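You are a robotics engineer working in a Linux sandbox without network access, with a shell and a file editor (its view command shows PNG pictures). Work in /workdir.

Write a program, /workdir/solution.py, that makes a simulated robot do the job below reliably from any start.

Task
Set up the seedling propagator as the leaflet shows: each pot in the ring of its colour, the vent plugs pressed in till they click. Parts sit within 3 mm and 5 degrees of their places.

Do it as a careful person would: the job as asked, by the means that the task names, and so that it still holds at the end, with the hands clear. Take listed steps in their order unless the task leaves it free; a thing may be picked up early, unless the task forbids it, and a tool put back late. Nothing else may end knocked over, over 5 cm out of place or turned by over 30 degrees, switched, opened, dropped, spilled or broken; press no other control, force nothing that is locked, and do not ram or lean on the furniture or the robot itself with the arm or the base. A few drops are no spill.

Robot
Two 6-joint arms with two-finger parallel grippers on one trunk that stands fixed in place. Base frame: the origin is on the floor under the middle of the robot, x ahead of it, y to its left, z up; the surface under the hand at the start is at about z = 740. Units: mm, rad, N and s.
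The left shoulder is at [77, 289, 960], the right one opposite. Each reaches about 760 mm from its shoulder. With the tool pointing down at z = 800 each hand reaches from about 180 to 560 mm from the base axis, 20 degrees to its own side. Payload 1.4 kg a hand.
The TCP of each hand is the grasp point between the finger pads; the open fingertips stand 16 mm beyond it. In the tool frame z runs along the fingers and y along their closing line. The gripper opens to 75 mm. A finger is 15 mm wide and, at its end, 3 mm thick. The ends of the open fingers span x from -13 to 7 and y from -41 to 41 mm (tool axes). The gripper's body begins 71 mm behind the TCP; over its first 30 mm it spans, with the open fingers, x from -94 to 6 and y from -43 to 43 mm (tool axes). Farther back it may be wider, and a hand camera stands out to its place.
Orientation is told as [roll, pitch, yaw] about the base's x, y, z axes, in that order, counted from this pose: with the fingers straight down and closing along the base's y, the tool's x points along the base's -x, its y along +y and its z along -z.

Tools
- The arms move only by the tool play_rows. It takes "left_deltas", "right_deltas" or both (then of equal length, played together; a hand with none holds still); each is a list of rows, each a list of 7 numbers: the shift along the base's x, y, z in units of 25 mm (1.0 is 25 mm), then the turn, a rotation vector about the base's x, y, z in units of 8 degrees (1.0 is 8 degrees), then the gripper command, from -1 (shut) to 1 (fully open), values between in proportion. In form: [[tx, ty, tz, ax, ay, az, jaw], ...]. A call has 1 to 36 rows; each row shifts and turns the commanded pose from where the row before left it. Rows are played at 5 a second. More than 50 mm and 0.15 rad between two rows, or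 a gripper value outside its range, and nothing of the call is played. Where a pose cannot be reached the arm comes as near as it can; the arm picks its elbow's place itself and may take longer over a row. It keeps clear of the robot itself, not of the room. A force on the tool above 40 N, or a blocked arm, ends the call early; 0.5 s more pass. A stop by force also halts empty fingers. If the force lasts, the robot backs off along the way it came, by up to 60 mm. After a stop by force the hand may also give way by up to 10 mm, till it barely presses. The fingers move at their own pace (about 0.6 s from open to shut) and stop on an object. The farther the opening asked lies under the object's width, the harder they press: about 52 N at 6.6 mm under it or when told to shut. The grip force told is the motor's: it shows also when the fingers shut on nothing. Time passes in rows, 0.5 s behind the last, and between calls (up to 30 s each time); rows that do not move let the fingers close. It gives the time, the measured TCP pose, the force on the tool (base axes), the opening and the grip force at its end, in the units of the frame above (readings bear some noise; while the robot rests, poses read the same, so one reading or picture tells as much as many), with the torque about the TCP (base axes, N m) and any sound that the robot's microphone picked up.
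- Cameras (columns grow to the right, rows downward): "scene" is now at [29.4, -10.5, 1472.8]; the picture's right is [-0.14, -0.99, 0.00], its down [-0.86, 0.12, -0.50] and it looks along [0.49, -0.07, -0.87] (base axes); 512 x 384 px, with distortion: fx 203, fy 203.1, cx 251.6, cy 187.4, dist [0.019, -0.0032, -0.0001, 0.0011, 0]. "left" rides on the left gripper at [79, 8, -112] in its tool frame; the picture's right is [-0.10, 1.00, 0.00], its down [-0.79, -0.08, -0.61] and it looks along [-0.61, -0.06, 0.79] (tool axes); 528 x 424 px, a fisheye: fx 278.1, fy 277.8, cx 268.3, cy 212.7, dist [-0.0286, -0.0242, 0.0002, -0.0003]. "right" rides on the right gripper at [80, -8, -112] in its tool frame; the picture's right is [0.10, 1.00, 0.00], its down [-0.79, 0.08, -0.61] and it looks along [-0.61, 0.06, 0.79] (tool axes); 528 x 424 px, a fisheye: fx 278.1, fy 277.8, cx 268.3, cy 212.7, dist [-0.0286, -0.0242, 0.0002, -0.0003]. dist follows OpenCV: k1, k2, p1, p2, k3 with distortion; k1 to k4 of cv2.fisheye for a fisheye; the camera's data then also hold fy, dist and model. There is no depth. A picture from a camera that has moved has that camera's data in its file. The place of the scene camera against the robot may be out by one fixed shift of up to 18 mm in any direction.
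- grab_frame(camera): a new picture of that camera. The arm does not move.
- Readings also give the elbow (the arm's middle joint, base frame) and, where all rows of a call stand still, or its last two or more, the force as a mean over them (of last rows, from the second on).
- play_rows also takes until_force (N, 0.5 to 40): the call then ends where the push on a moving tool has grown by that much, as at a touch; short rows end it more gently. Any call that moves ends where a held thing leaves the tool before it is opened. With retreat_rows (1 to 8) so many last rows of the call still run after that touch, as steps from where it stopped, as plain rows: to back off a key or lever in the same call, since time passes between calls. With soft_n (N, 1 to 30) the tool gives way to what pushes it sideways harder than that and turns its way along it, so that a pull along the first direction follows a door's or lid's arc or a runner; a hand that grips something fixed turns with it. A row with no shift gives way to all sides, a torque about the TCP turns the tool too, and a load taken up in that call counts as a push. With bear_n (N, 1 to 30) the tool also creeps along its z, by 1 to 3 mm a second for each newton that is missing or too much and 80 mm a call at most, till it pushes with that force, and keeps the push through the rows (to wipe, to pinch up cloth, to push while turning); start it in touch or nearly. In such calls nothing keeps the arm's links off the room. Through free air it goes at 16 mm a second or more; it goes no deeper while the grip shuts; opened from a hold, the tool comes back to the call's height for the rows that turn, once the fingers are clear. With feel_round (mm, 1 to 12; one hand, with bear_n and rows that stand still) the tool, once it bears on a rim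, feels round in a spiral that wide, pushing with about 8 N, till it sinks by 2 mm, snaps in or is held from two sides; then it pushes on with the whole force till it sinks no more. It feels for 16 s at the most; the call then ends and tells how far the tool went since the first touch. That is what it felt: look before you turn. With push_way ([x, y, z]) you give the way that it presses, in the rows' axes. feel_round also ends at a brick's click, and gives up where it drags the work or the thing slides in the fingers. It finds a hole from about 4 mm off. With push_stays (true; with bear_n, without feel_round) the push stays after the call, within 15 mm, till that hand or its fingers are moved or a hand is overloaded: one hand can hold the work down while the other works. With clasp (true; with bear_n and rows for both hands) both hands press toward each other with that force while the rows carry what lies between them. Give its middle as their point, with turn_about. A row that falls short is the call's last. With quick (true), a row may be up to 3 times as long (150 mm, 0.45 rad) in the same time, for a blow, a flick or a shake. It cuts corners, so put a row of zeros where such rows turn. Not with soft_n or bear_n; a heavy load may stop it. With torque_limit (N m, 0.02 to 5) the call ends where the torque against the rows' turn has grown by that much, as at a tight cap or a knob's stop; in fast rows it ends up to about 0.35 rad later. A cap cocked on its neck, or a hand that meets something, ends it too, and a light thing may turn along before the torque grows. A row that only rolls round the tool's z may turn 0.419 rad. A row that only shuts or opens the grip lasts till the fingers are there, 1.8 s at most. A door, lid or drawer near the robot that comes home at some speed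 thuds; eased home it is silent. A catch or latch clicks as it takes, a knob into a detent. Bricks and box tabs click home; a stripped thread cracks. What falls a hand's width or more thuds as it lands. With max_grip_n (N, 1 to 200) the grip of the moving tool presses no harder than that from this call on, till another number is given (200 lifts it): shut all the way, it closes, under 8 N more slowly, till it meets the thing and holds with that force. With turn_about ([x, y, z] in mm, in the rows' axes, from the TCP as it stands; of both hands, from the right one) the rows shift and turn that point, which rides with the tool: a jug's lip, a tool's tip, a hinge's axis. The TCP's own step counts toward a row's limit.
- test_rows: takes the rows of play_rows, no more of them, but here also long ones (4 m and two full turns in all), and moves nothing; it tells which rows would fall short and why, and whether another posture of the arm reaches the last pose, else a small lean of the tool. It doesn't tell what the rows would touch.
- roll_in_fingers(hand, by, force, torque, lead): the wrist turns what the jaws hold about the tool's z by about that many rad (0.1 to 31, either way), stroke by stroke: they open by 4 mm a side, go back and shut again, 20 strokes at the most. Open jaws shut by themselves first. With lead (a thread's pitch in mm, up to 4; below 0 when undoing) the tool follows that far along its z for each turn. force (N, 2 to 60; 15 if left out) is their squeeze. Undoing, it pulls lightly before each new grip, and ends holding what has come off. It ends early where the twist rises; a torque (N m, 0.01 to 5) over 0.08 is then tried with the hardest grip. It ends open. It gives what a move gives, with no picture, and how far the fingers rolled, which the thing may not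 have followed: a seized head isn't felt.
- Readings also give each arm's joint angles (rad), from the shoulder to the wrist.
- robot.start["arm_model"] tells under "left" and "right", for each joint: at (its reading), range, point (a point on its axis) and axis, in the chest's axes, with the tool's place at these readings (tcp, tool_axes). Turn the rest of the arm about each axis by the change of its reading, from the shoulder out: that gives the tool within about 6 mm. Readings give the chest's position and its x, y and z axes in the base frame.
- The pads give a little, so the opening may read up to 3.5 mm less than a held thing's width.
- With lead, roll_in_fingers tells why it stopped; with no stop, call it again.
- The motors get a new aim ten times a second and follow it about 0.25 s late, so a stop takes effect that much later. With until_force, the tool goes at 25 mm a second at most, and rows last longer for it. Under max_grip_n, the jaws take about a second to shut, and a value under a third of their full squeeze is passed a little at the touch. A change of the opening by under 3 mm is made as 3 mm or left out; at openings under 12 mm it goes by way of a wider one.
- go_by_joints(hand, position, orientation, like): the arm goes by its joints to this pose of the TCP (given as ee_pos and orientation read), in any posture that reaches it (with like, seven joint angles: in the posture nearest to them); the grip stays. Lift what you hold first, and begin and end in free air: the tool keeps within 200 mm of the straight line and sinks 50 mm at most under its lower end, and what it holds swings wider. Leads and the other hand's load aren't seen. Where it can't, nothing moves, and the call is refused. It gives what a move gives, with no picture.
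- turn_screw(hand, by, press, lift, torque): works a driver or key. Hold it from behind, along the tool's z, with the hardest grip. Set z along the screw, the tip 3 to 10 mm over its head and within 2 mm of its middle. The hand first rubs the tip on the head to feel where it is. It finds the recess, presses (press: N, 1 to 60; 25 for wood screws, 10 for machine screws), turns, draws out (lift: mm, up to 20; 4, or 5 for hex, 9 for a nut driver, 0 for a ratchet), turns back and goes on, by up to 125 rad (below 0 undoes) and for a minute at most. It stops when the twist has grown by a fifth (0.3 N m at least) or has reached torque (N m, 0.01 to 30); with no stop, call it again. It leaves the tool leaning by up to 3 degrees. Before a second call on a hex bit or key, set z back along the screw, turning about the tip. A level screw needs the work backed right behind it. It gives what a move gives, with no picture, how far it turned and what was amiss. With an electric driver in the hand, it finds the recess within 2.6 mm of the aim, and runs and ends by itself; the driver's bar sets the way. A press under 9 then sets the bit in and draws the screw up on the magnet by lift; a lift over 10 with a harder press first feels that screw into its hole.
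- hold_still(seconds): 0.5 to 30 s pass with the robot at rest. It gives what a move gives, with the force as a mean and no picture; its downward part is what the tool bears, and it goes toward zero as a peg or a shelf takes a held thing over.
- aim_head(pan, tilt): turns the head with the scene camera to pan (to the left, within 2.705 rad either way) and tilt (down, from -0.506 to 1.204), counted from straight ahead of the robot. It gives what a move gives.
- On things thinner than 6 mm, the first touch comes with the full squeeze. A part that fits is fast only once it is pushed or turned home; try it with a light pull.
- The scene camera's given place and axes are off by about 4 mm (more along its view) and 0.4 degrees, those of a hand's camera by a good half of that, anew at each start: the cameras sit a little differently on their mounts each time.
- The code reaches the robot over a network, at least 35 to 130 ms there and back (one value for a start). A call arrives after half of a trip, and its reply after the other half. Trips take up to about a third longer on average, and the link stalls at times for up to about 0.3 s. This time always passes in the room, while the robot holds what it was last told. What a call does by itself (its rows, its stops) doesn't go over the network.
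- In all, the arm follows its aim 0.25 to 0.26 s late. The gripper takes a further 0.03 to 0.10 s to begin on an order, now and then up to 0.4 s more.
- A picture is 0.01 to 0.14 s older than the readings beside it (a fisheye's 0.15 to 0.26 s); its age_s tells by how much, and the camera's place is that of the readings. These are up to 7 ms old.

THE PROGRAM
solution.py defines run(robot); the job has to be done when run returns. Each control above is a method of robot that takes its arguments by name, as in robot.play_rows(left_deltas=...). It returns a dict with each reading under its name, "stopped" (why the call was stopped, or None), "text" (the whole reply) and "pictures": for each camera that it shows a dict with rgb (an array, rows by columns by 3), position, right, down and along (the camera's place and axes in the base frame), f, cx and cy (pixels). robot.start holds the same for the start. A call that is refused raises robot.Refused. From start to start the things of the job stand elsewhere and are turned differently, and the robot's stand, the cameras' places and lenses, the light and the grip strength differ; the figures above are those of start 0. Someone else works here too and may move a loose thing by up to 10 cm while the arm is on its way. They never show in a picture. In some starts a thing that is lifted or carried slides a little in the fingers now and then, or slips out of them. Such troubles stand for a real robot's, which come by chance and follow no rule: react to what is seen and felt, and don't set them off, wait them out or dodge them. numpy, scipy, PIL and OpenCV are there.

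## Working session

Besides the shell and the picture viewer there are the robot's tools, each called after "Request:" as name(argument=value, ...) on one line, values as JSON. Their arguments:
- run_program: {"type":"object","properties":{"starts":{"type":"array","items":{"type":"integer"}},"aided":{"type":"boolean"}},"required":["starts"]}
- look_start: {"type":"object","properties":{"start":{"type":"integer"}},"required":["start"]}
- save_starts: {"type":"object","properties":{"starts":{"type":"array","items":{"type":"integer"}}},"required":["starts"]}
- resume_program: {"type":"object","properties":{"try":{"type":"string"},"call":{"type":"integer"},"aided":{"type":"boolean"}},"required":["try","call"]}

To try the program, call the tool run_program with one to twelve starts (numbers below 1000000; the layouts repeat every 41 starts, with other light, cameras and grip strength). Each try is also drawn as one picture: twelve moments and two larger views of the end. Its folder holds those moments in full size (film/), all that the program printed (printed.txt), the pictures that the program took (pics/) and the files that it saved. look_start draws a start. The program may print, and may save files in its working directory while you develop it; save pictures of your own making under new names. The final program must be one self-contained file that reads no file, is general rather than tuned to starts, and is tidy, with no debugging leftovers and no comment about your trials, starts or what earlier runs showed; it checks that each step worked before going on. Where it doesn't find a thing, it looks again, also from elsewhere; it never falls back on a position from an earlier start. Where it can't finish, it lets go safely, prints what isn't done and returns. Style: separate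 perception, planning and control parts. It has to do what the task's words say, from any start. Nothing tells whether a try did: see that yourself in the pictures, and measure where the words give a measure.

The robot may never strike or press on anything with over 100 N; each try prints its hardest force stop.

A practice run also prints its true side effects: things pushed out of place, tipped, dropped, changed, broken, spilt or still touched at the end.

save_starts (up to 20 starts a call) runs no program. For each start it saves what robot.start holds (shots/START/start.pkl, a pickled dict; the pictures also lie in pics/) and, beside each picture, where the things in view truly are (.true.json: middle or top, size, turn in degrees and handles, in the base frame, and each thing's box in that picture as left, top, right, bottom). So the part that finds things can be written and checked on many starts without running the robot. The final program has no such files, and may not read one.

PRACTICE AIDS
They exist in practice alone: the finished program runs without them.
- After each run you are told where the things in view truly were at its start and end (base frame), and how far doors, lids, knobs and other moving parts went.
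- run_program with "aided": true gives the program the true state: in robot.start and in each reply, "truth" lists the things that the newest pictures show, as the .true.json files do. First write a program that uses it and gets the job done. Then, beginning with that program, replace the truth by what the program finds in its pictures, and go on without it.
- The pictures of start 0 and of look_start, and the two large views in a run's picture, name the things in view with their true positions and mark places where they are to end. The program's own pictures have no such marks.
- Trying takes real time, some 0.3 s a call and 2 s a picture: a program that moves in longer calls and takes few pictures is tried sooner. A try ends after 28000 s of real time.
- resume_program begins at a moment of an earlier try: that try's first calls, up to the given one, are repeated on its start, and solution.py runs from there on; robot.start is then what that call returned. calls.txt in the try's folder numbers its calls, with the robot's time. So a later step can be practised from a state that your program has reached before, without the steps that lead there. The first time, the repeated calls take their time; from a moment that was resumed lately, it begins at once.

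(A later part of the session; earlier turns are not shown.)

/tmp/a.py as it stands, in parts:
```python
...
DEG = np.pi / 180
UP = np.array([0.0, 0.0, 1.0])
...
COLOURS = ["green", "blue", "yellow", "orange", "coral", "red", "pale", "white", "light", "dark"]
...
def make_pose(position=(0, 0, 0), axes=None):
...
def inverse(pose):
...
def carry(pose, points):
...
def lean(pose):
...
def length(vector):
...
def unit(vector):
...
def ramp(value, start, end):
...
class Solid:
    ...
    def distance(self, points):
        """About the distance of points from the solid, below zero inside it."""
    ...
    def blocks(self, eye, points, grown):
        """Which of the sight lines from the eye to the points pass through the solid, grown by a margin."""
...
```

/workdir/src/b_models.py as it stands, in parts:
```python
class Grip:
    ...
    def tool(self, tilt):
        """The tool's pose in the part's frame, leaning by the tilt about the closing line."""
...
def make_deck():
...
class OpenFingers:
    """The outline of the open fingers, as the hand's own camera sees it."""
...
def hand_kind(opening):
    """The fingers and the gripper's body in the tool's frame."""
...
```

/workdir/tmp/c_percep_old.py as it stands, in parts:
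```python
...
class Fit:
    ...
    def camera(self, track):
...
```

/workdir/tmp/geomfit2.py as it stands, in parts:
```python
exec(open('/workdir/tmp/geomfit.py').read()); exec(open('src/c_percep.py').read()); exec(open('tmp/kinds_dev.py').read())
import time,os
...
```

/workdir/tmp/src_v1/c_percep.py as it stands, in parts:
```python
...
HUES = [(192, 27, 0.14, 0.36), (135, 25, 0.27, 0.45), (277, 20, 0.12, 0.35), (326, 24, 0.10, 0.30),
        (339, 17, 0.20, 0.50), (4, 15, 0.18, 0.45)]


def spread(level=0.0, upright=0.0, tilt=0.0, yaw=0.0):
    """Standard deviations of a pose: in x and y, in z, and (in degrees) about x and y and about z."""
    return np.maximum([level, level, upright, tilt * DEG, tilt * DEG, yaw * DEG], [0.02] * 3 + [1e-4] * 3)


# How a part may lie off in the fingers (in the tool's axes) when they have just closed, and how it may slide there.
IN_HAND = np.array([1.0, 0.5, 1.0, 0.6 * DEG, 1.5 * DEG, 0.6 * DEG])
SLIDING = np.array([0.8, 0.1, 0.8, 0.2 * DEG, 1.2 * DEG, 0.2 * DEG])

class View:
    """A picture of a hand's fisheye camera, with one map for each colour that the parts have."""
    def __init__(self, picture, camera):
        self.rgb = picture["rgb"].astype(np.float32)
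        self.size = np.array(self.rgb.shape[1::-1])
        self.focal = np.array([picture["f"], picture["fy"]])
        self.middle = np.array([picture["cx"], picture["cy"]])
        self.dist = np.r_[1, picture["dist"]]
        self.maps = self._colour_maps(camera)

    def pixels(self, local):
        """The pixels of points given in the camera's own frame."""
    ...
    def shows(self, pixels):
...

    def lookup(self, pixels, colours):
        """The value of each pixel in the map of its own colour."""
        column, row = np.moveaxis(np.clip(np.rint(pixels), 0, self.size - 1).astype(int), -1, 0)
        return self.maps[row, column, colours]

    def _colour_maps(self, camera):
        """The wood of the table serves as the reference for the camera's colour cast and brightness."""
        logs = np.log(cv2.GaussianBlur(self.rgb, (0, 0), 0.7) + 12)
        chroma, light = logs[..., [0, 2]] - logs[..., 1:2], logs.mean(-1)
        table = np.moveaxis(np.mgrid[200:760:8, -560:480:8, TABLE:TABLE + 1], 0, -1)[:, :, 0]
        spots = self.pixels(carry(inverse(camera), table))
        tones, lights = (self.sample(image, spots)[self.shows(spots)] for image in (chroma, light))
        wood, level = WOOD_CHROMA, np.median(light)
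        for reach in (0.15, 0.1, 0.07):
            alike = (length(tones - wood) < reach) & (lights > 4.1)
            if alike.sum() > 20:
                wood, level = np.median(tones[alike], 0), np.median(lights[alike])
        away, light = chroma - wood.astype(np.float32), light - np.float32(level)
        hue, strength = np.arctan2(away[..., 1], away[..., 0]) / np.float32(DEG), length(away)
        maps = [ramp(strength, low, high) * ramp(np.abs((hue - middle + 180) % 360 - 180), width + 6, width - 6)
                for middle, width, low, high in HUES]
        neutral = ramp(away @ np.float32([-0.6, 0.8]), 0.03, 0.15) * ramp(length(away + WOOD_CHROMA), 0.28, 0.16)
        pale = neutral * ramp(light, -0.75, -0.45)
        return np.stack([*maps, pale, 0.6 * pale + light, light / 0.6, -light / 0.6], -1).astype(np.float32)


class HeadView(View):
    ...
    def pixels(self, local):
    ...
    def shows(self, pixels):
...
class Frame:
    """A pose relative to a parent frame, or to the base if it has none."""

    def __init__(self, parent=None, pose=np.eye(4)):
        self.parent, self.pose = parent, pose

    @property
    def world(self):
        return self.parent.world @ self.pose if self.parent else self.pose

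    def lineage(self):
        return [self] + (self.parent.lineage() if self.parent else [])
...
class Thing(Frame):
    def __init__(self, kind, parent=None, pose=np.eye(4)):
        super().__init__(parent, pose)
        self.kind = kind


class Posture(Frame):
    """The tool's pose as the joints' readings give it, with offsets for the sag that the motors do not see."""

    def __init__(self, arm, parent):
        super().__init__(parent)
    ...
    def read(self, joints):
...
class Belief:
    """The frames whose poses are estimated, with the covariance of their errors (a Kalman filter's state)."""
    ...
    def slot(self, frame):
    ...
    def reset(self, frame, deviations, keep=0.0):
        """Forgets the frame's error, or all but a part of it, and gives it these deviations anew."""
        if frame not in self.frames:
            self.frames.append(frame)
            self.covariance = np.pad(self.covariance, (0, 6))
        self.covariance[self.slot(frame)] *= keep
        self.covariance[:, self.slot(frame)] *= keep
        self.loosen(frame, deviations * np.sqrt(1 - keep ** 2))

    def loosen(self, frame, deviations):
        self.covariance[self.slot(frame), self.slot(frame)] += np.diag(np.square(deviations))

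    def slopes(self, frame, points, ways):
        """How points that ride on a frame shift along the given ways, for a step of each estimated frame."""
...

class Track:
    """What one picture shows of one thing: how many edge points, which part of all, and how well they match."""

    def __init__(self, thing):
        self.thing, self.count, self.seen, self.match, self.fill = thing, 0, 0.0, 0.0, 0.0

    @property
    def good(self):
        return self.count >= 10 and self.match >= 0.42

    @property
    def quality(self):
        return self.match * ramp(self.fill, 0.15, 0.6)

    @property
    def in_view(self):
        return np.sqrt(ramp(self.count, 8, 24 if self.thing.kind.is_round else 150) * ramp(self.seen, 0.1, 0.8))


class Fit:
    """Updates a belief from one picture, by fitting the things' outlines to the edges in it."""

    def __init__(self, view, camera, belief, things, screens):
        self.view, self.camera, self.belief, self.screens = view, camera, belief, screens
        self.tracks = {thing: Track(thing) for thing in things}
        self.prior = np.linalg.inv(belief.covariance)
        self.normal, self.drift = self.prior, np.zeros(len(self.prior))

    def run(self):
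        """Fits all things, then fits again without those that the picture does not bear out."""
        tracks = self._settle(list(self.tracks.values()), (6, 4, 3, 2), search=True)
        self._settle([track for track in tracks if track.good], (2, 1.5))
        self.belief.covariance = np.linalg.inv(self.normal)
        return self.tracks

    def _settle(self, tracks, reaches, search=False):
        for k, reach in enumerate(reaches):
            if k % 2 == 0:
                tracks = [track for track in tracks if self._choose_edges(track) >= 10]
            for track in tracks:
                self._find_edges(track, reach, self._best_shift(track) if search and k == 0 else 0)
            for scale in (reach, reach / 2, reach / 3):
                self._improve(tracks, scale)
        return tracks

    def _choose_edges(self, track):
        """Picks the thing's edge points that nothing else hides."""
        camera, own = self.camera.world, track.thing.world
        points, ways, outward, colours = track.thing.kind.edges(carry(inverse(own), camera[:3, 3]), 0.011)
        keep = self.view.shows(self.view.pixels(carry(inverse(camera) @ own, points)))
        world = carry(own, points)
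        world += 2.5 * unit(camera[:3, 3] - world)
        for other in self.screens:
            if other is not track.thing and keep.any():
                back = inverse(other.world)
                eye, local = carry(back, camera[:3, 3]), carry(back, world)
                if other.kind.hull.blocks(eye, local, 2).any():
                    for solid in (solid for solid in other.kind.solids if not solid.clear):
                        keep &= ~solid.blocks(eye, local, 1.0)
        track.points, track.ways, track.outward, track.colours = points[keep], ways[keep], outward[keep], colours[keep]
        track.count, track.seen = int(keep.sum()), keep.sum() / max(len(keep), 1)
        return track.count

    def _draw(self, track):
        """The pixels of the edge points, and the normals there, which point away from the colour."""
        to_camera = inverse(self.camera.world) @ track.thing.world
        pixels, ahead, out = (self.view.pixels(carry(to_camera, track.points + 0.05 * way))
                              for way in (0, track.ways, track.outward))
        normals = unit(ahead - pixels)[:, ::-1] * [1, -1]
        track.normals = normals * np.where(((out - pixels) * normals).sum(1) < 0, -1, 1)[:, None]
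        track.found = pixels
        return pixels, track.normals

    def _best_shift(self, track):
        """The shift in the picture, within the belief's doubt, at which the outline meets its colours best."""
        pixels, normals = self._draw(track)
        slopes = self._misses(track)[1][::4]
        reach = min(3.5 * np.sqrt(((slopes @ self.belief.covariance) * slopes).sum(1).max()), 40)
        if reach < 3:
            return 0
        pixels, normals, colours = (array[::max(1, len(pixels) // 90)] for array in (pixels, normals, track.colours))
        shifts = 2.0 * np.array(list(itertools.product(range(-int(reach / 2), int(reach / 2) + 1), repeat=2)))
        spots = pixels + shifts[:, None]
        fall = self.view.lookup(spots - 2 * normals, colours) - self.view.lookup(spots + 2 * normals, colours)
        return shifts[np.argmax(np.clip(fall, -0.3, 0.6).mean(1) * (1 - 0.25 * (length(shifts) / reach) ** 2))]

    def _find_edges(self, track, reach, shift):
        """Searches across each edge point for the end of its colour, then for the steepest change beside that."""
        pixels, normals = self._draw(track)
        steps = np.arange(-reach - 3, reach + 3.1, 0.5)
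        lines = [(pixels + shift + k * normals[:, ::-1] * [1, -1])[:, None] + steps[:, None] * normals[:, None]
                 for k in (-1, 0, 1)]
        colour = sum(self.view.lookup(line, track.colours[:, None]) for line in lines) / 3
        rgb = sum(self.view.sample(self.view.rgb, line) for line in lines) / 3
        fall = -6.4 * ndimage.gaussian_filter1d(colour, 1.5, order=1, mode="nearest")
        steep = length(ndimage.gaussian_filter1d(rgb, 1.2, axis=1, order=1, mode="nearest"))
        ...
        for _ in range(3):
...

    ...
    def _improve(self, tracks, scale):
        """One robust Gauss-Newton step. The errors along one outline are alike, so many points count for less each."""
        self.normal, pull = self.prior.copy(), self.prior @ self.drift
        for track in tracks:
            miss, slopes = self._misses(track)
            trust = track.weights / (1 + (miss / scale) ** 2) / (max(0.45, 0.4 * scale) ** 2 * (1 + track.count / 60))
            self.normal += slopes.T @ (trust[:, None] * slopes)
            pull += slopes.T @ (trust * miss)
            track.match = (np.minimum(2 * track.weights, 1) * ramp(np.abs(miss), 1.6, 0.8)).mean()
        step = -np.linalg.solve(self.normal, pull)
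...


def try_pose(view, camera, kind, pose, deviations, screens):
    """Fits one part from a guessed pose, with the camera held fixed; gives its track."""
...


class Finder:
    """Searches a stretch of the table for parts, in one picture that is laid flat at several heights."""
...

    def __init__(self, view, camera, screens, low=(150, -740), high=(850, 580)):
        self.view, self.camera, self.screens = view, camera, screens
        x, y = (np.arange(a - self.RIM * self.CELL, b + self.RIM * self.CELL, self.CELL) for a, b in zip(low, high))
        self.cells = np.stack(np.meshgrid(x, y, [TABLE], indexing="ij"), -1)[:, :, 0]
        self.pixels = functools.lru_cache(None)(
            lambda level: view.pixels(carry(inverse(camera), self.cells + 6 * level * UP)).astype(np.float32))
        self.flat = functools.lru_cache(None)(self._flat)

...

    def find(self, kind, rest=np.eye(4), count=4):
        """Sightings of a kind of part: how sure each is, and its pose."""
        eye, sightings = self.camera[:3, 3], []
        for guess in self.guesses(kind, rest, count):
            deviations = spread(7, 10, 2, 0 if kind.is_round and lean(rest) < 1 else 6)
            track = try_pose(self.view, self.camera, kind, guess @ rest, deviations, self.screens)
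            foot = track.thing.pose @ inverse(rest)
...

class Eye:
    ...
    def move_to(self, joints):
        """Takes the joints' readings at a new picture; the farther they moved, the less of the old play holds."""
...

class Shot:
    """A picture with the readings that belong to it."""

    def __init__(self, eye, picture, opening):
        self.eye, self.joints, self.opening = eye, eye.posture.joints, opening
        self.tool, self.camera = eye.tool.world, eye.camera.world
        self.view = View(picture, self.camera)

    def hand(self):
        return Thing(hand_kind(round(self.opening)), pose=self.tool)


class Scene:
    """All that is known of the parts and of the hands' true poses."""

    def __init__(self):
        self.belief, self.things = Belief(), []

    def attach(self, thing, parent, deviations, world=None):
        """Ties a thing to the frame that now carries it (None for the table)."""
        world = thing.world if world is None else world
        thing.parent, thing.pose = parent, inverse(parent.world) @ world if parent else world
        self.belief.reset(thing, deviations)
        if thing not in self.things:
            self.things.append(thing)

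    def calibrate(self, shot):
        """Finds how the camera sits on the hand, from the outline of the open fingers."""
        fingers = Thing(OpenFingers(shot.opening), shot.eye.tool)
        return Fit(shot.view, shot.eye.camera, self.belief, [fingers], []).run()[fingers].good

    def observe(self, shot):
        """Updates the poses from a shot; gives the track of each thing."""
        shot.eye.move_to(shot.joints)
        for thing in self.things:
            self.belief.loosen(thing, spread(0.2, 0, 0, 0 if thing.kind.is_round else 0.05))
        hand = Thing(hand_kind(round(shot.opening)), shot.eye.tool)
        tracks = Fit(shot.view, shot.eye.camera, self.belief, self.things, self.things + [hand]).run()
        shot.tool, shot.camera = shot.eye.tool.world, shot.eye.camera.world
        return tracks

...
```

```bash
cd /workdir && python - <<'E'
def sub(f,a,b,n=1):
    s=open(f).read(); assert s.count(a)>=1,(f,a); open(f,'w').write(s.replace(a,b) if n==0 else s.replace(a,b,n))
C='src/c_percep.py'
sub(C,'''        (339, 17, 0.20, 0.50), (4, 15, 0.18, 0.45)]
''','''        (339, 17, 0.20, 0.50), (4, 15, 0.18, 0.45)]
# Through the dome only these colours show, as a faint tint.
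VEILED = [COLOURS.index(colour) for colour in ("blue", "yellow", "orange", "coral")]
TINTS = np.array([[np.cos(hue * DEG), np.sin(hue * DEG)] for hue, *_ in HUES]) / 0.14
''')
sub(C,"    return np.maximum([level, level, upright, tilt * DEG, tilt * DEG, yaw * DEG], [0.02] * 3 + [1e-4] * 3)","    return np.array([level, level, upright, tilt * DEG, tilt * DEG, yaw * DEG])")
sub(C,'''IN_HAND = np.array([1.0, 0.5, 1.0, 0.6 * DEG, 1.5 * DEG, 0.6 * DEG])
SLIDING = np.array([0.8, 0.1, 0.8, 0.2 * DEG, 1.2 * DEG, 0.2 * DEG])''','''IN_HAND = np.array([0.8, 0.5, 0.8, 0.6 * DEG, 1.5 * DEG, 0.6 * DEG])
SLIDING = np.array([0.7, 0.1, 0.7, 0.2 * DEG, 1.2 * DEG, 0.2 * DEG])''')
sub(C,'''        self.maps = self._colour_maps(camera)
''','''        self.chroma, light = self._against_wood(camera)
        self.maps = self._colour_maps(self.chroma, light)
''')
sub(C,'''    def lookup(self, pixels, colours):
        """The value of each pixel in the map of its own colour."""
        column, row = np.moveaxis(np.clip(np.rint(pixels), 0, self.size - 1).astype(int), -1, 0)
        return self.maps[row, column, colours]

    def _colour_maps(self, camera):
        """The wood of the table serves as the reference for the camera's colour cast and brightness."""''','''    def lookup(self, pixels, colours, veiled):
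        """How much of its own colour each pixel has."""
        column, row = np.moveaxis(np.clip(np.rint(pixels), 0, self.size - 1).astype(int), -1, 0)
        values = self.maps[row, column, colours]
        if veiled.any():
            values = np.where(veiled, (self.chroma[row, column] * TINTS[colours * veiled]).sum(-1), values)
        return values

    def _against_wood(self, camera):
        """Chroma and brightness, counted from those of the table's wood to be rid of the camera's colour cast."""''')
sub(C,'''        away, light = chroma - wood.astype(np.float32), light - np.float32(level)
''','''        return chroma - wood.astype(np.float32), light - np.float32(level)

    @staticmethod
    def _colour_maps(away, light):
''')
sub(C,'''    def __init__(self, parent=None, pose=np.eye(4)):
        self.parent, self.pose = parent, pose

    @property
    def world(self):
        return self.parent.world @ self.pose if self.parent else self.pose

    def lineage(self):''','''    def __init__(self, parent=None, pose=np.eye(4)):
        self.parent, self.pose = parent, pose

    @property
    def world(self):
        return self.parent.world @ self.pose if self.parent else self.pose

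    def lineage(self):''')
sub(C,'''        self.kind = kind

''','''        self.kind = kind

    @property
    def middle(self):
        return carry(self.world, self.kind.hull.centre)

''')
sub(C,'''        self.loosen(frame, deviations * np.sqrt(1 - keep ** 2))

    def loosen(self, frame, deviations):
        self.covariance[self.slot(frame), self.slot(frame)] += np.diag(np.square(deviations))
''','''        self.loosen(frame, np.maximum(deviations, spread(0.02, 0.02, 0.005, 0.005)) * np.sqrt(1 - keep ** 2))

    def loosen(self, frame, deviations, pivot=None):
        """Adds doubt to a frame's pose; it turns about its origin or about a pivot, given in its parent's frame."""
        steps = np.diag(deviations)
        if pivot is not None:
            steps[:3] += np.cross(steps[3:].T, frame.pose[:3, 3] - pivot).T
        self.covariance[self.slot(frame), self.slot(frame)] += steps @ steps.T
''')
s=open(C).read()
i,j=s.index("class Track:"),s.index("class Fit:")
s=s[:i]+'''class Track:
    """What one picture shows of one thing: how many edge points, which part of all, and how well they match."""

    def __init__(self, thing):
        self.thing, self.count, self.seen, self.match, self.fill = thing, 0, 0.0, 0.0, 0.0

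    def choose_edges(self, view, camera, screens):
        """Picks the thing's edge points that the screens do not hide; gives their number."""
        own, eye = self.thing.world, camera[:3, 3]
        edges = self.thing.kind.edges(carry(inverse(own), eye), 0.011)
        world = carry(own, edges[0])
        keep, veiled = view.shows(view.pixels(carry(inverse(camera), world))), np.zeros(len(world), bool)
        world += 2.5 * unit(eye - world)
        for other in screens:
            back = inverse(other.world)
            start, ends = carry(back, eye), carry(back, world)
            if other is not self.thing and keep.any() and other.kind.hull.blocks(start, ends, 2).any():
                for solid in (solid for solid in other.kind.solids if not solid.clear):
                    keep &= ~solid.blocks(start, ends, 1.0)
                if other.kind.veil:
                    veiled |= other.kind.veil.blocks(start, ends, 0)
        keep &= ~veiled | np.isin(edges[3], VEILED)
        self.points, self.ways, self.outward, self.colours, self.veiled = (array[keep] for array in (*edges, veiled))
        self.count, self.seen = int(keep.sum()), (keep & ~veiled).sum() / max(len(keep), 1)
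        return self.count

    @property
    def good(self):
        return self.count >= 10 and self.match >= 0.42

    @property
    def absent(self):
        return self.in_view > 0.7 and self.match < 0.3

    @property
    def quality(self):
        return self.match * ramp(self.fill, 0.15, 0.6)

    @property
    def evidence(self):
        return self.count * (self.match - 0.35)

    @property
    def in_view(self):
        return np.sqrt(ramp(self.count, 8, 24 if self.thing.kind.is_round else 150) * ramp(self.seen, 0.1, 0.8))


'''+s[j:]
i,j=s.index("    def _choose_edges"),s.index("    def _draw")
s=s[:i]+s[j:]
s=s.replace("if self._choose_edges(track) >= 10]","if track.choose_edges(self.view, self.camera.world, self.screens) >= 10]")
s=s.replace('''        pixels, normals, colours = (array[::max(1, len(pixels) // 90)] for array in (pixels, normals, track.colours))
''','''        stride = max(1, len(pixels) // 90)
        pixels, normals, *colours = (array[::stride] for array in (pixels, normals, track.colours, track.veiled))
''')
s=s.replace("self.view.lookup(spots - 2 * normals, colours) - self.view.lookup(spots + 2 * normals, colours)","self.view.lookup(spots - 2 * normals, *colours) - self.view.lookup(spots + 2 * normals, *colours)")
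s=s.replace("self.view.lookup(line, track.colours[:, None]) for","self.view.lookup(line, track.colours[:, None], track.veiled[:, None]) for")
s=s.replace('''        """One robust Gauss-Newton step. The errors along one outline are alike, so many points count for less each."""''','''        """One robust Gauss-Newton step. The errors along one outline are alike, so many points count for less each.

        Blur makes a small part look wider or narrower than it is, so its width is not taken to tell its distance.
        """''')
s=s.replace('''            self.normal += slopes.T @ (trust[:, None] * slopes)
            pull += slopes.T @ (trust * miss)
''','''            swell = trust @ slopes / (trust.sum() + 1 / (0.6 if track.thing.kind.is_round else 0.1) ** 2)
            self.normal += (slopes - swell).T @ (trust[:, None] * slopes)
            pull += (slopes - swell).T @ (trust * miss)
''')
i,j=s.index("def try_pose"),s.index("class Finder:")
s=s[:i]+'''def try_pose(shot, thing, deviations, screens):
    """Fits a stand-in for a part from a guessed pose, with the camera held fixed; gives its track."""
    belief = Belief()
    belief.reset(thing, deviations)
    return Fit(shot.view, Frame(pose=shot.camera), belief, [thing], screens).run()[thing]


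'''+s[j:]
s=s.replace('''    def __init__(self, view, camera, screens, low=(150, -740), high=(850, 580)):
        self.view, self.camera, self.screens = view, camera, screens
        x, y = (np.arange(a - self.RIM * self.CELL, b + self.RIM * self.CELL, self.CELL) for a, b in zip(low, high))
''','''    def __init__(self, shot, area):
        self.shot, self.view = shot, shot.view
        x, y = (np.arange(a - self.RIM * self.CELL, b + self.RIM * self.CELL, self.CELL) for a, b in zip(*area))
''')
s=s.replace("lambda level: view.pixels(carry(inverse(camera), self.cells + 6 * level * UP)).astype(np.float32))","lambda level: self.view.pixels(carry(inverse(shot.camera), self.cells + 6 * level * UP)).astype(np.float32))")
s=s.replace('''    def find(self, kind, rest=np.eye(4), count=4):
        """Sightings of a kind of part: how sure each is, and its pose."""
        eye, sightings = self.camera[:3, 3], []''','''    def find(self, kind, rest, screens, count=4):
        """Sightings of a kind of part that rests in a given way: how sure each is, and its pose."""
        eye, sightings = self.shot.camera[:3, 3], []''')
s=s.replace("track = try_pose(self.view, self.camera, kind, guess @ rest, deviations, self.screens)","track = try_pose(self.shot, Thing(kind, pose=guess @ rest), deviations, screens)")
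i=s.index("class Shot:")
s=s[:i]+'''class Shot:
    """A picture with the readings that belong to it."""

    def __init__(self, eye, picture, opening, held):
        self.eye, self.joints, self.opening = eye, eye.posture.joints, opening
        self.tool, self.camera = eye.tool.world, eye.camera.world
        self.view = View(picture, self.camera)
        self.load = [(held.kind, held.pose)] if held else []

    def riders(self, tool):
        """The hand and what it holds, with the tool at a given pose."""
        return [Thing(kind, pose=tool @ pose) for kind, pose in [(hand_kind(round(self.opening)), np.eye(4)), *self.load]]


class Scene:
    """All that is known of the parts and of the hands' true poses."""
    WHOLE_TABLE = np.array([[170, -740], [850, 580]])

    def __init__(self, parts):
        self.belief, self.parts, self.deck = Belief(), parts, Thing(make_deck())
        self.lost, self.doubted = set(parts), set()

    @property
    def things(self):
        """The parts whose places are known."""
        return [part for part in self.parts if self.lost.isdisjoint(part.lineage())]

    def attach(self, thing, parent, deviations, world=None):
        """Ties a thing to the frame that now carries it (None for the table)."""
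        world = thing.world if world is None else world
        thing.parent, thing.pose = parent, inverse(parent.world) @ world if parent else world
        self.belief.reset(thing, deviations)
        self.lost.discard(thing)
        self.doubted.discard(thing)

    def screens(self, shot, subject, tool=None):
        """What may hide a subject in a shot, or would if the shot were taken with the tool at another pose."""
        standing = [thing for thing in self.things if thing is not subject and shot.eye.tool not in thing.lineage()]
        riders = shot.riders(shot.tool if tool is None else tool)
        return [self.deck, *standing, *(riders[:1] if subject.parent is shot.eye.tool else riders)]

    def would_see(self, shot, tool, thing):
        """Which part of a thing's edges a shot would show if it were taken with the tool at another pose."""
        track = Track(thing)
        track.choose_edges(shot.view, tool @ shot.eye.camera.pose, self.screens(shot, thing, tool))
        return track.seen

    def calibrate(self, shot):
        """Finds how the camera sits on the hand, from the outline of the open fingers."""
        fingers = Thing(OpenFingers(shot.opening), shot.eye.tool)
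        Fit(shot.view, shot.eye.camera, self.belief, [fingers], []).run()

    def observe(self, shot):
        """Updates the poses from a shot and notes the things that it misses; gives the track of each thing."""
        shot.eye.move_to(shot.joints)
        things = self.things
        for thing in things:
            self.belief.loosen(thing, spread(0.2, 0, 0, 0 if thing.kind.is_round else 0.05) * (0.4 if thing.parent else 1))
        hand = Thing(hand_kind(round(shot.opening)), shot.eye.tool)
        tracks = Fit(shot.view, shot.eye.camera, self.belief, things, [*things, hand, self.deck]).run()
        shot.tool, shot.camera = shot.eye.tool.world, shot.eye.camera.world
        self.doubted |= {thing for thing in things if tracks[thing].absent}
        self.doubted -= {thing for thing in things if tracks[thing].good and tracks[thing].in_view > 0.5}
        return tracks

    def refit(self, thing, shot, parent, poses, deviations):
        """Tries other poses for a thing, in a parent's frame, and takes one that the shot bears out much better."""
        frame, screens = Frame(pose=parent.world), self.screens(shot, thing)
        poses = [inverse(frame.pose) @ thing.world, *poses]
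        tracks = [try_pose(shot, Thing(thing.kind, frame, pose), deviations, screens) for pose in poses]
        best = max(tracks, key=lambda track: track.evidence)
        better = best.good and best.evidence > 1.15 * max(tracks[0].evidence, 0) + 2
        if better:
            self.attach(thing, parent, deviations, best.thing.world)
        return better

    def is_taken(self, kind, pose):
        """Whether a known thing already stands where this one is thought to be."""
        middle = carry(pose, kind.hull.centre)
        return any(other.kind.hull.distance(carry(inverse(other.world), middle)) < 6 for other in self.things)

    def support(self, thing, pose, shots):
        """How well all shots together bear out a small part near this pose, and the pose that they agree on."""
        guess, belief, sure, total = Thing(thing.kind, pose=pose), Belief(), 0, 0.4
        belief.reset(guess, spread(6, 0, 0, 0 if lean(pose) < 1 else 4))
        for shot in sorted(shots, key=lambda shot: length(shot.camera[:3, 3] - pose[:3, 3])):
            belief.loosen(guess, spread(1.2, 0.5))
            track = Fit(shot.view, Frame(pose=shot.camera), belief, [guess], self.screens(shot, thing)).run()[guess]
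            sure, total = sure + track.quality * track.in_view ** 2, total + track.in_view ** 2
        return sure / total, make_pose([*guess.pose[:2, 3], pose[2, 3]], guess.pose[:3, :3])

    def locate(self, thing, finders):
        """Looks for a lost thing all over the finders' shots, and enters it if it is there."""
        kind, sightings = thing.kind, []
        found = [s for finder in finders for s in finder.find(kind, np.eye(4), self.screens(finder.shot, thing))]
        for quality, pose in sorted(found, key=lambda sighting: -sighting[0]):
            is_new = all(length(pose[:2, 3] - other[:2, 3]) > 14 for _, other in sightings)
            if quality > 0.5 and is_new and not self.is_taken(kind, pose):
                sightings.append((quality, pose))
        if kind.is_round:
            sightings = [self.support(thing, pose, [finder.shot for finder in finders]) for _, pose in sightings[:7]]
        quality, pose = max(sightings, key=lambda sighting: sighting[0], default=(0, None))
        if quality > 0.5:
            if kind.name == "tray" and pose[:3, 0] @ thing.world[:3, 0] < 0:
                pose = pose @ kind.turns[1]
            self.attach(thing, None, spread(6) if kind.is_round else spread(25, yaw=4), pose)
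        return quality > 0.5

    def survey(self, shots):
        """Finds the large parts first: they show how the arms sag, which sharpens the search for the small ones."""
        for large in (True, False):
            finders = [Finder(shot, self.WHOLE_TABLE) for shot in shots]
            for thing in (part for part in self.parts if part in self.lost and part.kind.is_round != large):
                if self.locate(thing, finders) and large:
                    for shot in sorted(shots, key=lambda shot: length(shot.camera[:3, 3] - thing.pose[:3, 3])):
                        self.observe(shot)
                    finders = [Finder(shot, self.WHOLE_TABLE) for shot in shots]
            for shot in shots:
                self.observe(shot)
'''
open(C,'w').write(s)
E
```

```text
(no output)
```

```bash
cd /workdir && ls -la . src tmp | head -100 && cat build.py && cat src/a_geometry.py
```

```text
.:
total 116
drwxr-xr-x  8 agent agent  4096 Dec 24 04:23 .
drwxr-xr-x 22 root  root   4096 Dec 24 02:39 ..
-rw-r--r--  1 agent agent   442 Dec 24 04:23 build.py
drwxr-xr-x  2 agent agent  4096 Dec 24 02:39 pics
drwxr-xr-x 25 agent agent  4096 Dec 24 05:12 runs
drwxr-xr-x 32 agent agent  4096 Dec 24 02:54 shots
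-rw-r--r--  1 agent agent 79554 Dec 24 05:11 solution.py
drwxr-xr-x  2 agent agent  4096 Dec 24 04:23 src
drwxr-xr-x  3 agent agent  4096 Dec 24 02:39 start0
drwxr-xr-x  3 agent agent  4096 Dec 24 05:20 tmp

src:
total 92
drwxr-xr-x 2 agent agent  4096 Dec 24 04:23 .
drwxr-xr-x 8 agent agent  4096 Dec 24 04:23 ..
-rw-r--r-- 1 agent agent  6838 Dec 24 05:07 a_geometry.py
-rw-r--r-- 1 agent agent 12925 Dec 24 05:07 b_models.py
-rw-r--r-- 1 agent agent 31036 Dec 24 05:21 c_percep.py
-rw-r--r-- 1 agent agent 12109 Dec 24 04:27 d_plan.py
-rw-r--r-- 1 agent agent 15550 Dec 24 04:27 e_control.py

tmp:
total 74252
drwxr-xr-x 3 agent agent     4096 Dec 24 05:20 .
drwxr-xr-x 8 agent agent     4096 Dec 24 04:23 ..
-rw-r--r-- 1 agent agent      664 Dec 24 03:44 G.json
-rw-r--r-- 1 agent agent      842 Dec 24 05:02 G2.json
-rw-r--r-- 1 agent agent      799 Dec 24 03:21 armerr.py
-rw-r--r-- 1 agent agent     1905 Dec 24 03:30 armerr2.py
-rw-r--r-- 1 agent agent     4746 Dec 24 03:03 base.py
-rw-r--r-- 1 agent agent    14607 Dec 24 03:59 c_percep_old.py
-rw-r--r-- 1 agent agent     1509 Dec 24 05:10 creep.py
-rw-r--r-- 1 agent agent     3315 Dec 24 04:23 dbg.py
-rw-r--r-- 1 agent agent     1672 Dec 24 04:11 dettest.py
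-rw-r--r-- 1 agent agent     1325 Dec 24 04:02 dev.py
-rw-r--r-- 1 agent agent     2332 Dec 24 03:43 dimfit.py
-rw-r--r-- 1 agent agent     1156 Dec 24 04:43 exp1.py
-rw-r--r-- 1 agent agent     1323 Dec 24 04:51 exp2.py
-rw-r--r-- 1 agent agent     1665 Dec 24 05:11 exp3.py
-rw-r--r-- 1 agent agent     2639 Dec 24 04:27 fake.py
-rw-r--r-- 1 agent agent     3993 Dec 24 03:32 finger.pkl
-rw-r--r-- 1 agent agent     3730 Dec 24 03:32 fingerfit.py
-rw-r--r-- 1 agent agent      618 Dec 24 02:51 geo.py
-rw-r--r-- 1 agent agent     1086 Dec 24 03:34 geomfit.py
-rw-r--r-- 1 agent agent     2150 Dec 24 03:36 geomfit2.py
-rw-r--r-- 1 agent agent     1299 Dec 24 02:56 kin.py
-rw-r--r-- 1 agent agent     3620 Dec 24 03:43 kinds_dev.py
-rw-r--r-- 1 agent agent     1369 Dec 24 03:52 kp.py
-rw-r--r-- 1 agent agent     1364 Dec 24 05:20 lagfit.py
-rw-r--r-- 1 agent agent    81281 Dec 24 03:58 layouts.pkl
-rw-r--r-- 1 agent agent  2289033 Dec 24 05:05 m.png
-rw-r--r-- 1 agent agent  1139153 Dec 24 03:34 m2.png
-rw-r--r-- 1 agent agent      697 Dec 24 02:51 mont.py
-rw-r--r-- 1 agent agent     2553 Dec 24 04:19 o1.txt
-rw-r--r-- 1 agent agent     2484 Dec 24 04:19 o2.txt
-rw-r--r-- 1 agent agent     1904 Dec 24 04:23 plantest.py
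-rw-r--r-- 1 agent agent     1170 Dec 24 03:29 plot.py
-rw-r--r-- 1 agent agent     3992 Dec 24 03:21 rackfit.py
-rw-r--r-- 1 agent agent 72315451 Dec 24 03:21 rackviews.pkl
-rw-r--r-- 1 agent agent     7079 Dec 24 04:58 refit.py
-rw-r--r-- 1 agent agent      581 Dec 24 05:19 rep.py
-rw-r--r-- 1 agent agent     6527 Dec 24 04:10 s1.pkl
-rw-r--r-- 1 agent agent     6527 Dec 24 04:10 s2.pkl
-rw-r--r-- 1 agent agent     1079 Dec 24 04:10 sagtest.py
-rw-r--r-- 1 agent agent     1579 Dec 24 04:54 selfcol.py
-rw-r--r-- 1 agent agent     1886 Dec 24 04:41 show.py
drwxr-xr-x 2 agent agent     4096 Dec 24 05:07 src_v1
-rw-r--r-- 1 agent agent      195 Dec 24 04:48 t.py
-rw-r--r-- 1 agent agent     3057 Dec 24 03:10 vis.py
import glob,sys
src=''.join(open(f).read() for f in sorted(glob.glob('/workdir/src/[a-z]_*.py')))
if len(sys.argv)>1 and sys.argv[1]=='final':
    src=''.join(l for l in src.splitlines(True) if not l.rstrip().endswith('# dbg'))
else:
    src+=open('/workdir/tmp/dbg.py').read()
    for f in sys.argv[1:]: src+=open(f).read()
compile(src,'solution.py','exec'); open('/workdir/solution.py','w').write(src); print(len(src.splitlines()),'lines')
"""Sets up the seedling propagator: rack, gauge tube, float, four pots, dome and two vent plugs.

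The file has four parts: models (geometry of the parts and of the arms), perception (finding the parts and fitting
their outlines to the pictures), planning (grasps, free places and paths) and control (moves and the job's steps).
Units are mm and rad. A pose is a 4 x 4 matrix.
"""
import functools
import itertools

import cv2
import numpy as np
from scipy import ndimage
from scipy.spatial import ConvexHull
from scipy.spatial.transform import Rotation

TABLE = 740.0
DEG = np.pi / 180
UP = np.array([0.0, 0.0, 1.0])
FINGERS_DOWN = np.diag([-1.0, 1.0, -1.0])
PAD_MIDDLE = np.array([1.0, 0.0, 8.0])

# The kit's measures that say where the parts go.
TRAY_FLOOR, LEDGE, RIM, PLATE, TUBE_FLOOR, ROOF, STUB = 4.0, 26.0, 34.0, 22.0, 4.0, 78.4, 6.0
RINGS = {"yellow": (56, 27), "white": (56, -27), "blue": (-56, 27), "orange": (-56, -27)}
VENTS = (55.2, -55.2)
LEAFLET_HALF, LEAFLET_HEIGHT, LEAFLET_LEAN = 210.0, 265.0, 27 * DEG
# The front edge of the deck on which the arms stand.
DECK_FRONT, DECK_TOP = 161.0, 860.0

COLOURS = ["green", "blue", "yellow", "orange", "coral", "red", "pale", "white", "light", "dark"]


# ======================================================================================================================
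# Models
# ======================================================================================================================

def turn(vector):
    return cv2.Rodrigues(np.asarray(vector, float))[0]


def turn_vector(matrix):
    return Rotation.from_matrix(matrix).as_rotvec()


def turn_between(start, end):
    """The shortest turn, as a vector, that takes one unit vector to another."""
    axis = np.cross(start, end)
    return unit(axis) * np.arctan2(length(axis), start @ end)


def about_x(angle):
    return turn([angle, 0, 0])


def about_y(angle):
    return turn([0, angle, 0])


def about_z(angle):
    return turn([0, 0, angle])


def make_pose(position=(0, 0, 0), axes=None):
    pose = np.eye(4)
    pose[:3, 3] = position
    if axes is not None:
        pose[:3, :3] = axes
    return pose


def inverse(pose):
    return make_pose(-pose[:3, :3].T @ pose[:3, 3], pose[:3, :3].T)


def carry(pose, points):
    return np.asarray(points, float) @ pose[:3, :3].T + pose[:3, 3]


def shifted(pose, shift):
    return make_pose(pose[:3, 3] + shift, pose[:3, :3])


def nudged(pose, step):
    """The pose after a shift (step[:3]) and a turn about its own origin (step[3:]), both in its parent's axes."""
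    return make_pose(pose[:3, 3] + step[:3], turn(step[3:]) @ pose[:3, :3])


def step_between(start, end):
    return np.r_[end[:3, 3] - start[:3, 3], turn_vector(end[:3, :3] @ start[:3, :3].T)]


def heading(pose):
    return np.arctan2(pose[1, 0], pose[0, 0])


def lean(pose):
    return np.arccos(np.clip(pose[2, 2], -1, 1))


def length(vector):
    return np.linalg.norm(vector, axis=-1)


def unit(vector):
    return vector / np.maximum(length(vector), 1e-9)[..., None]


def ramp(value, start, end):
    return np.clip((value - start) / (end - start), 0, 1)


def circle(radius, z, centre=(0, 0), count=40):
    angle = np.arange(count) * 2 * np.pi / count
    return np.c_[centre[0] + radius * np.cos(angle), centre[1] + radius * np.sin(angle), np.full(count, float(z))]


def rectangle(half_x, half_y, z):
    return np.array([[half_x, half_y, z], [-half_x, half_y, z], [-half_x, -half_y, z], [half_x, -half_y, z]], float)


def along_line(corners, eye, spacing):
    """Points on a closed line at even steps of the angle of sight, with the line's direction at each."""
    sides = np.roll(corners, -1, 0) - corners
    sight = corners + sides / 2 - eye
    ends = np.r_[0, np.cumsum(length(np.cross(sides, unit(sight))) / length(sight) + 1e-9)]
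    count = int(np.clip(ends[-1] / spacing, 8, 160))
    marks = (np.arange(count) + 0.5) * ends[-1] / count
    side = np.searchsorted(ends, marks) - 1
    part = (marks - ends[side]) / (ends[side + 1] - ends[side])
    return corners[side] + sides[side] * part[:, None], unit(sides[side])


class Solid:
    """A convex piece of a part. Its outline is looked for in pictures if it has a colour."""

    def __init__(self, vertices, colour=None, clear=False):
        self.vertices = np.asarray(vertices, float)
        self.colour, self.clear = colour, clear
        self.planes = np.unique(ConvexHull(self.vertices).equations.round(5), axis=0)
        self.centre = (self.vertices.min(0) + self.vertices.max(0)) / 2
        self.radius = length(self.vertices - self.centre).max()

    def distance(self, points):
        """About the distance of points from the solid, below zero inside it."""
        return (points @ self.planes[:, :3].T + self.planes[:, 3]).max(-1)

    def blocks(self, eye, points, grown):
        """Which of the sight lines from the eye to the points pass through the solid, grown by a margin."""
        sight = points - eye
        near = length(np.cross(unit(sight), self.centre - eye)) < self.radius + 2 * abs(grown)
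        if near.any():
            height = self.planes[:, :3] @ eye + self.planes[:, 3] - grown
            rate = sight[near] @ self.planes[:, :3].T
            crossing = -height / np.where(np.abs(rate) < 1e-9, 1e-9, rate)
            enter = np.where(rate <= -1e-9, crossing, 0).max(1)
            leave = np.where(rate > -1e-9, crossing, 1).min(1)
            near[near] = enter < leave
        return near

    def outline(self, eye):
        """The vertices on the solid's silhouette, in order."""
        along = unit(self.centre - eye)
        side = unit(np.cross(along, [0.31, 0.95, 0.04]))
        sight = self.vertices - eye
        flat = sight @ np.array([side, np.cross(along, side)]).T / np.maximum(sight @ along, 1)[:, None]
        return self.vertices[cv2.convexHull(flat.astype(np.float32), returnPoints=False).ravel()]


def box(xs, ys, zs, colour=None, clear=False):
    return Solid(list(itertools.product(xs, ys, zs)), colour, clear)


def lathe(profile, colour=None, count=40):
    """A convex solid of revolution, from (radius, height) pairs."""
    return Solid(np.vstack([circle(radius, z, count=count) for radius, z in profile]), colour)


class Mark:
    """A closed level line on a part that shows as an edge, with a colour on its inner or its outer side.

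    With only = 1 (or -1) it is used just where its outward normal points toward (or away from) the eye. A fine mark
    is used just from within some distance.
    """

    def __init__(self, corners, colour, inside, only=0, within=np.inf):
        self.corners, self.colour, self.inside, self.only, self.within = corners, colour, inside, only, within

    def shows_from(self, eye):
        return eye[2] > self.corners[0, 2] + 5 and length(eye - self.corners.mean(0)) < self.within
```

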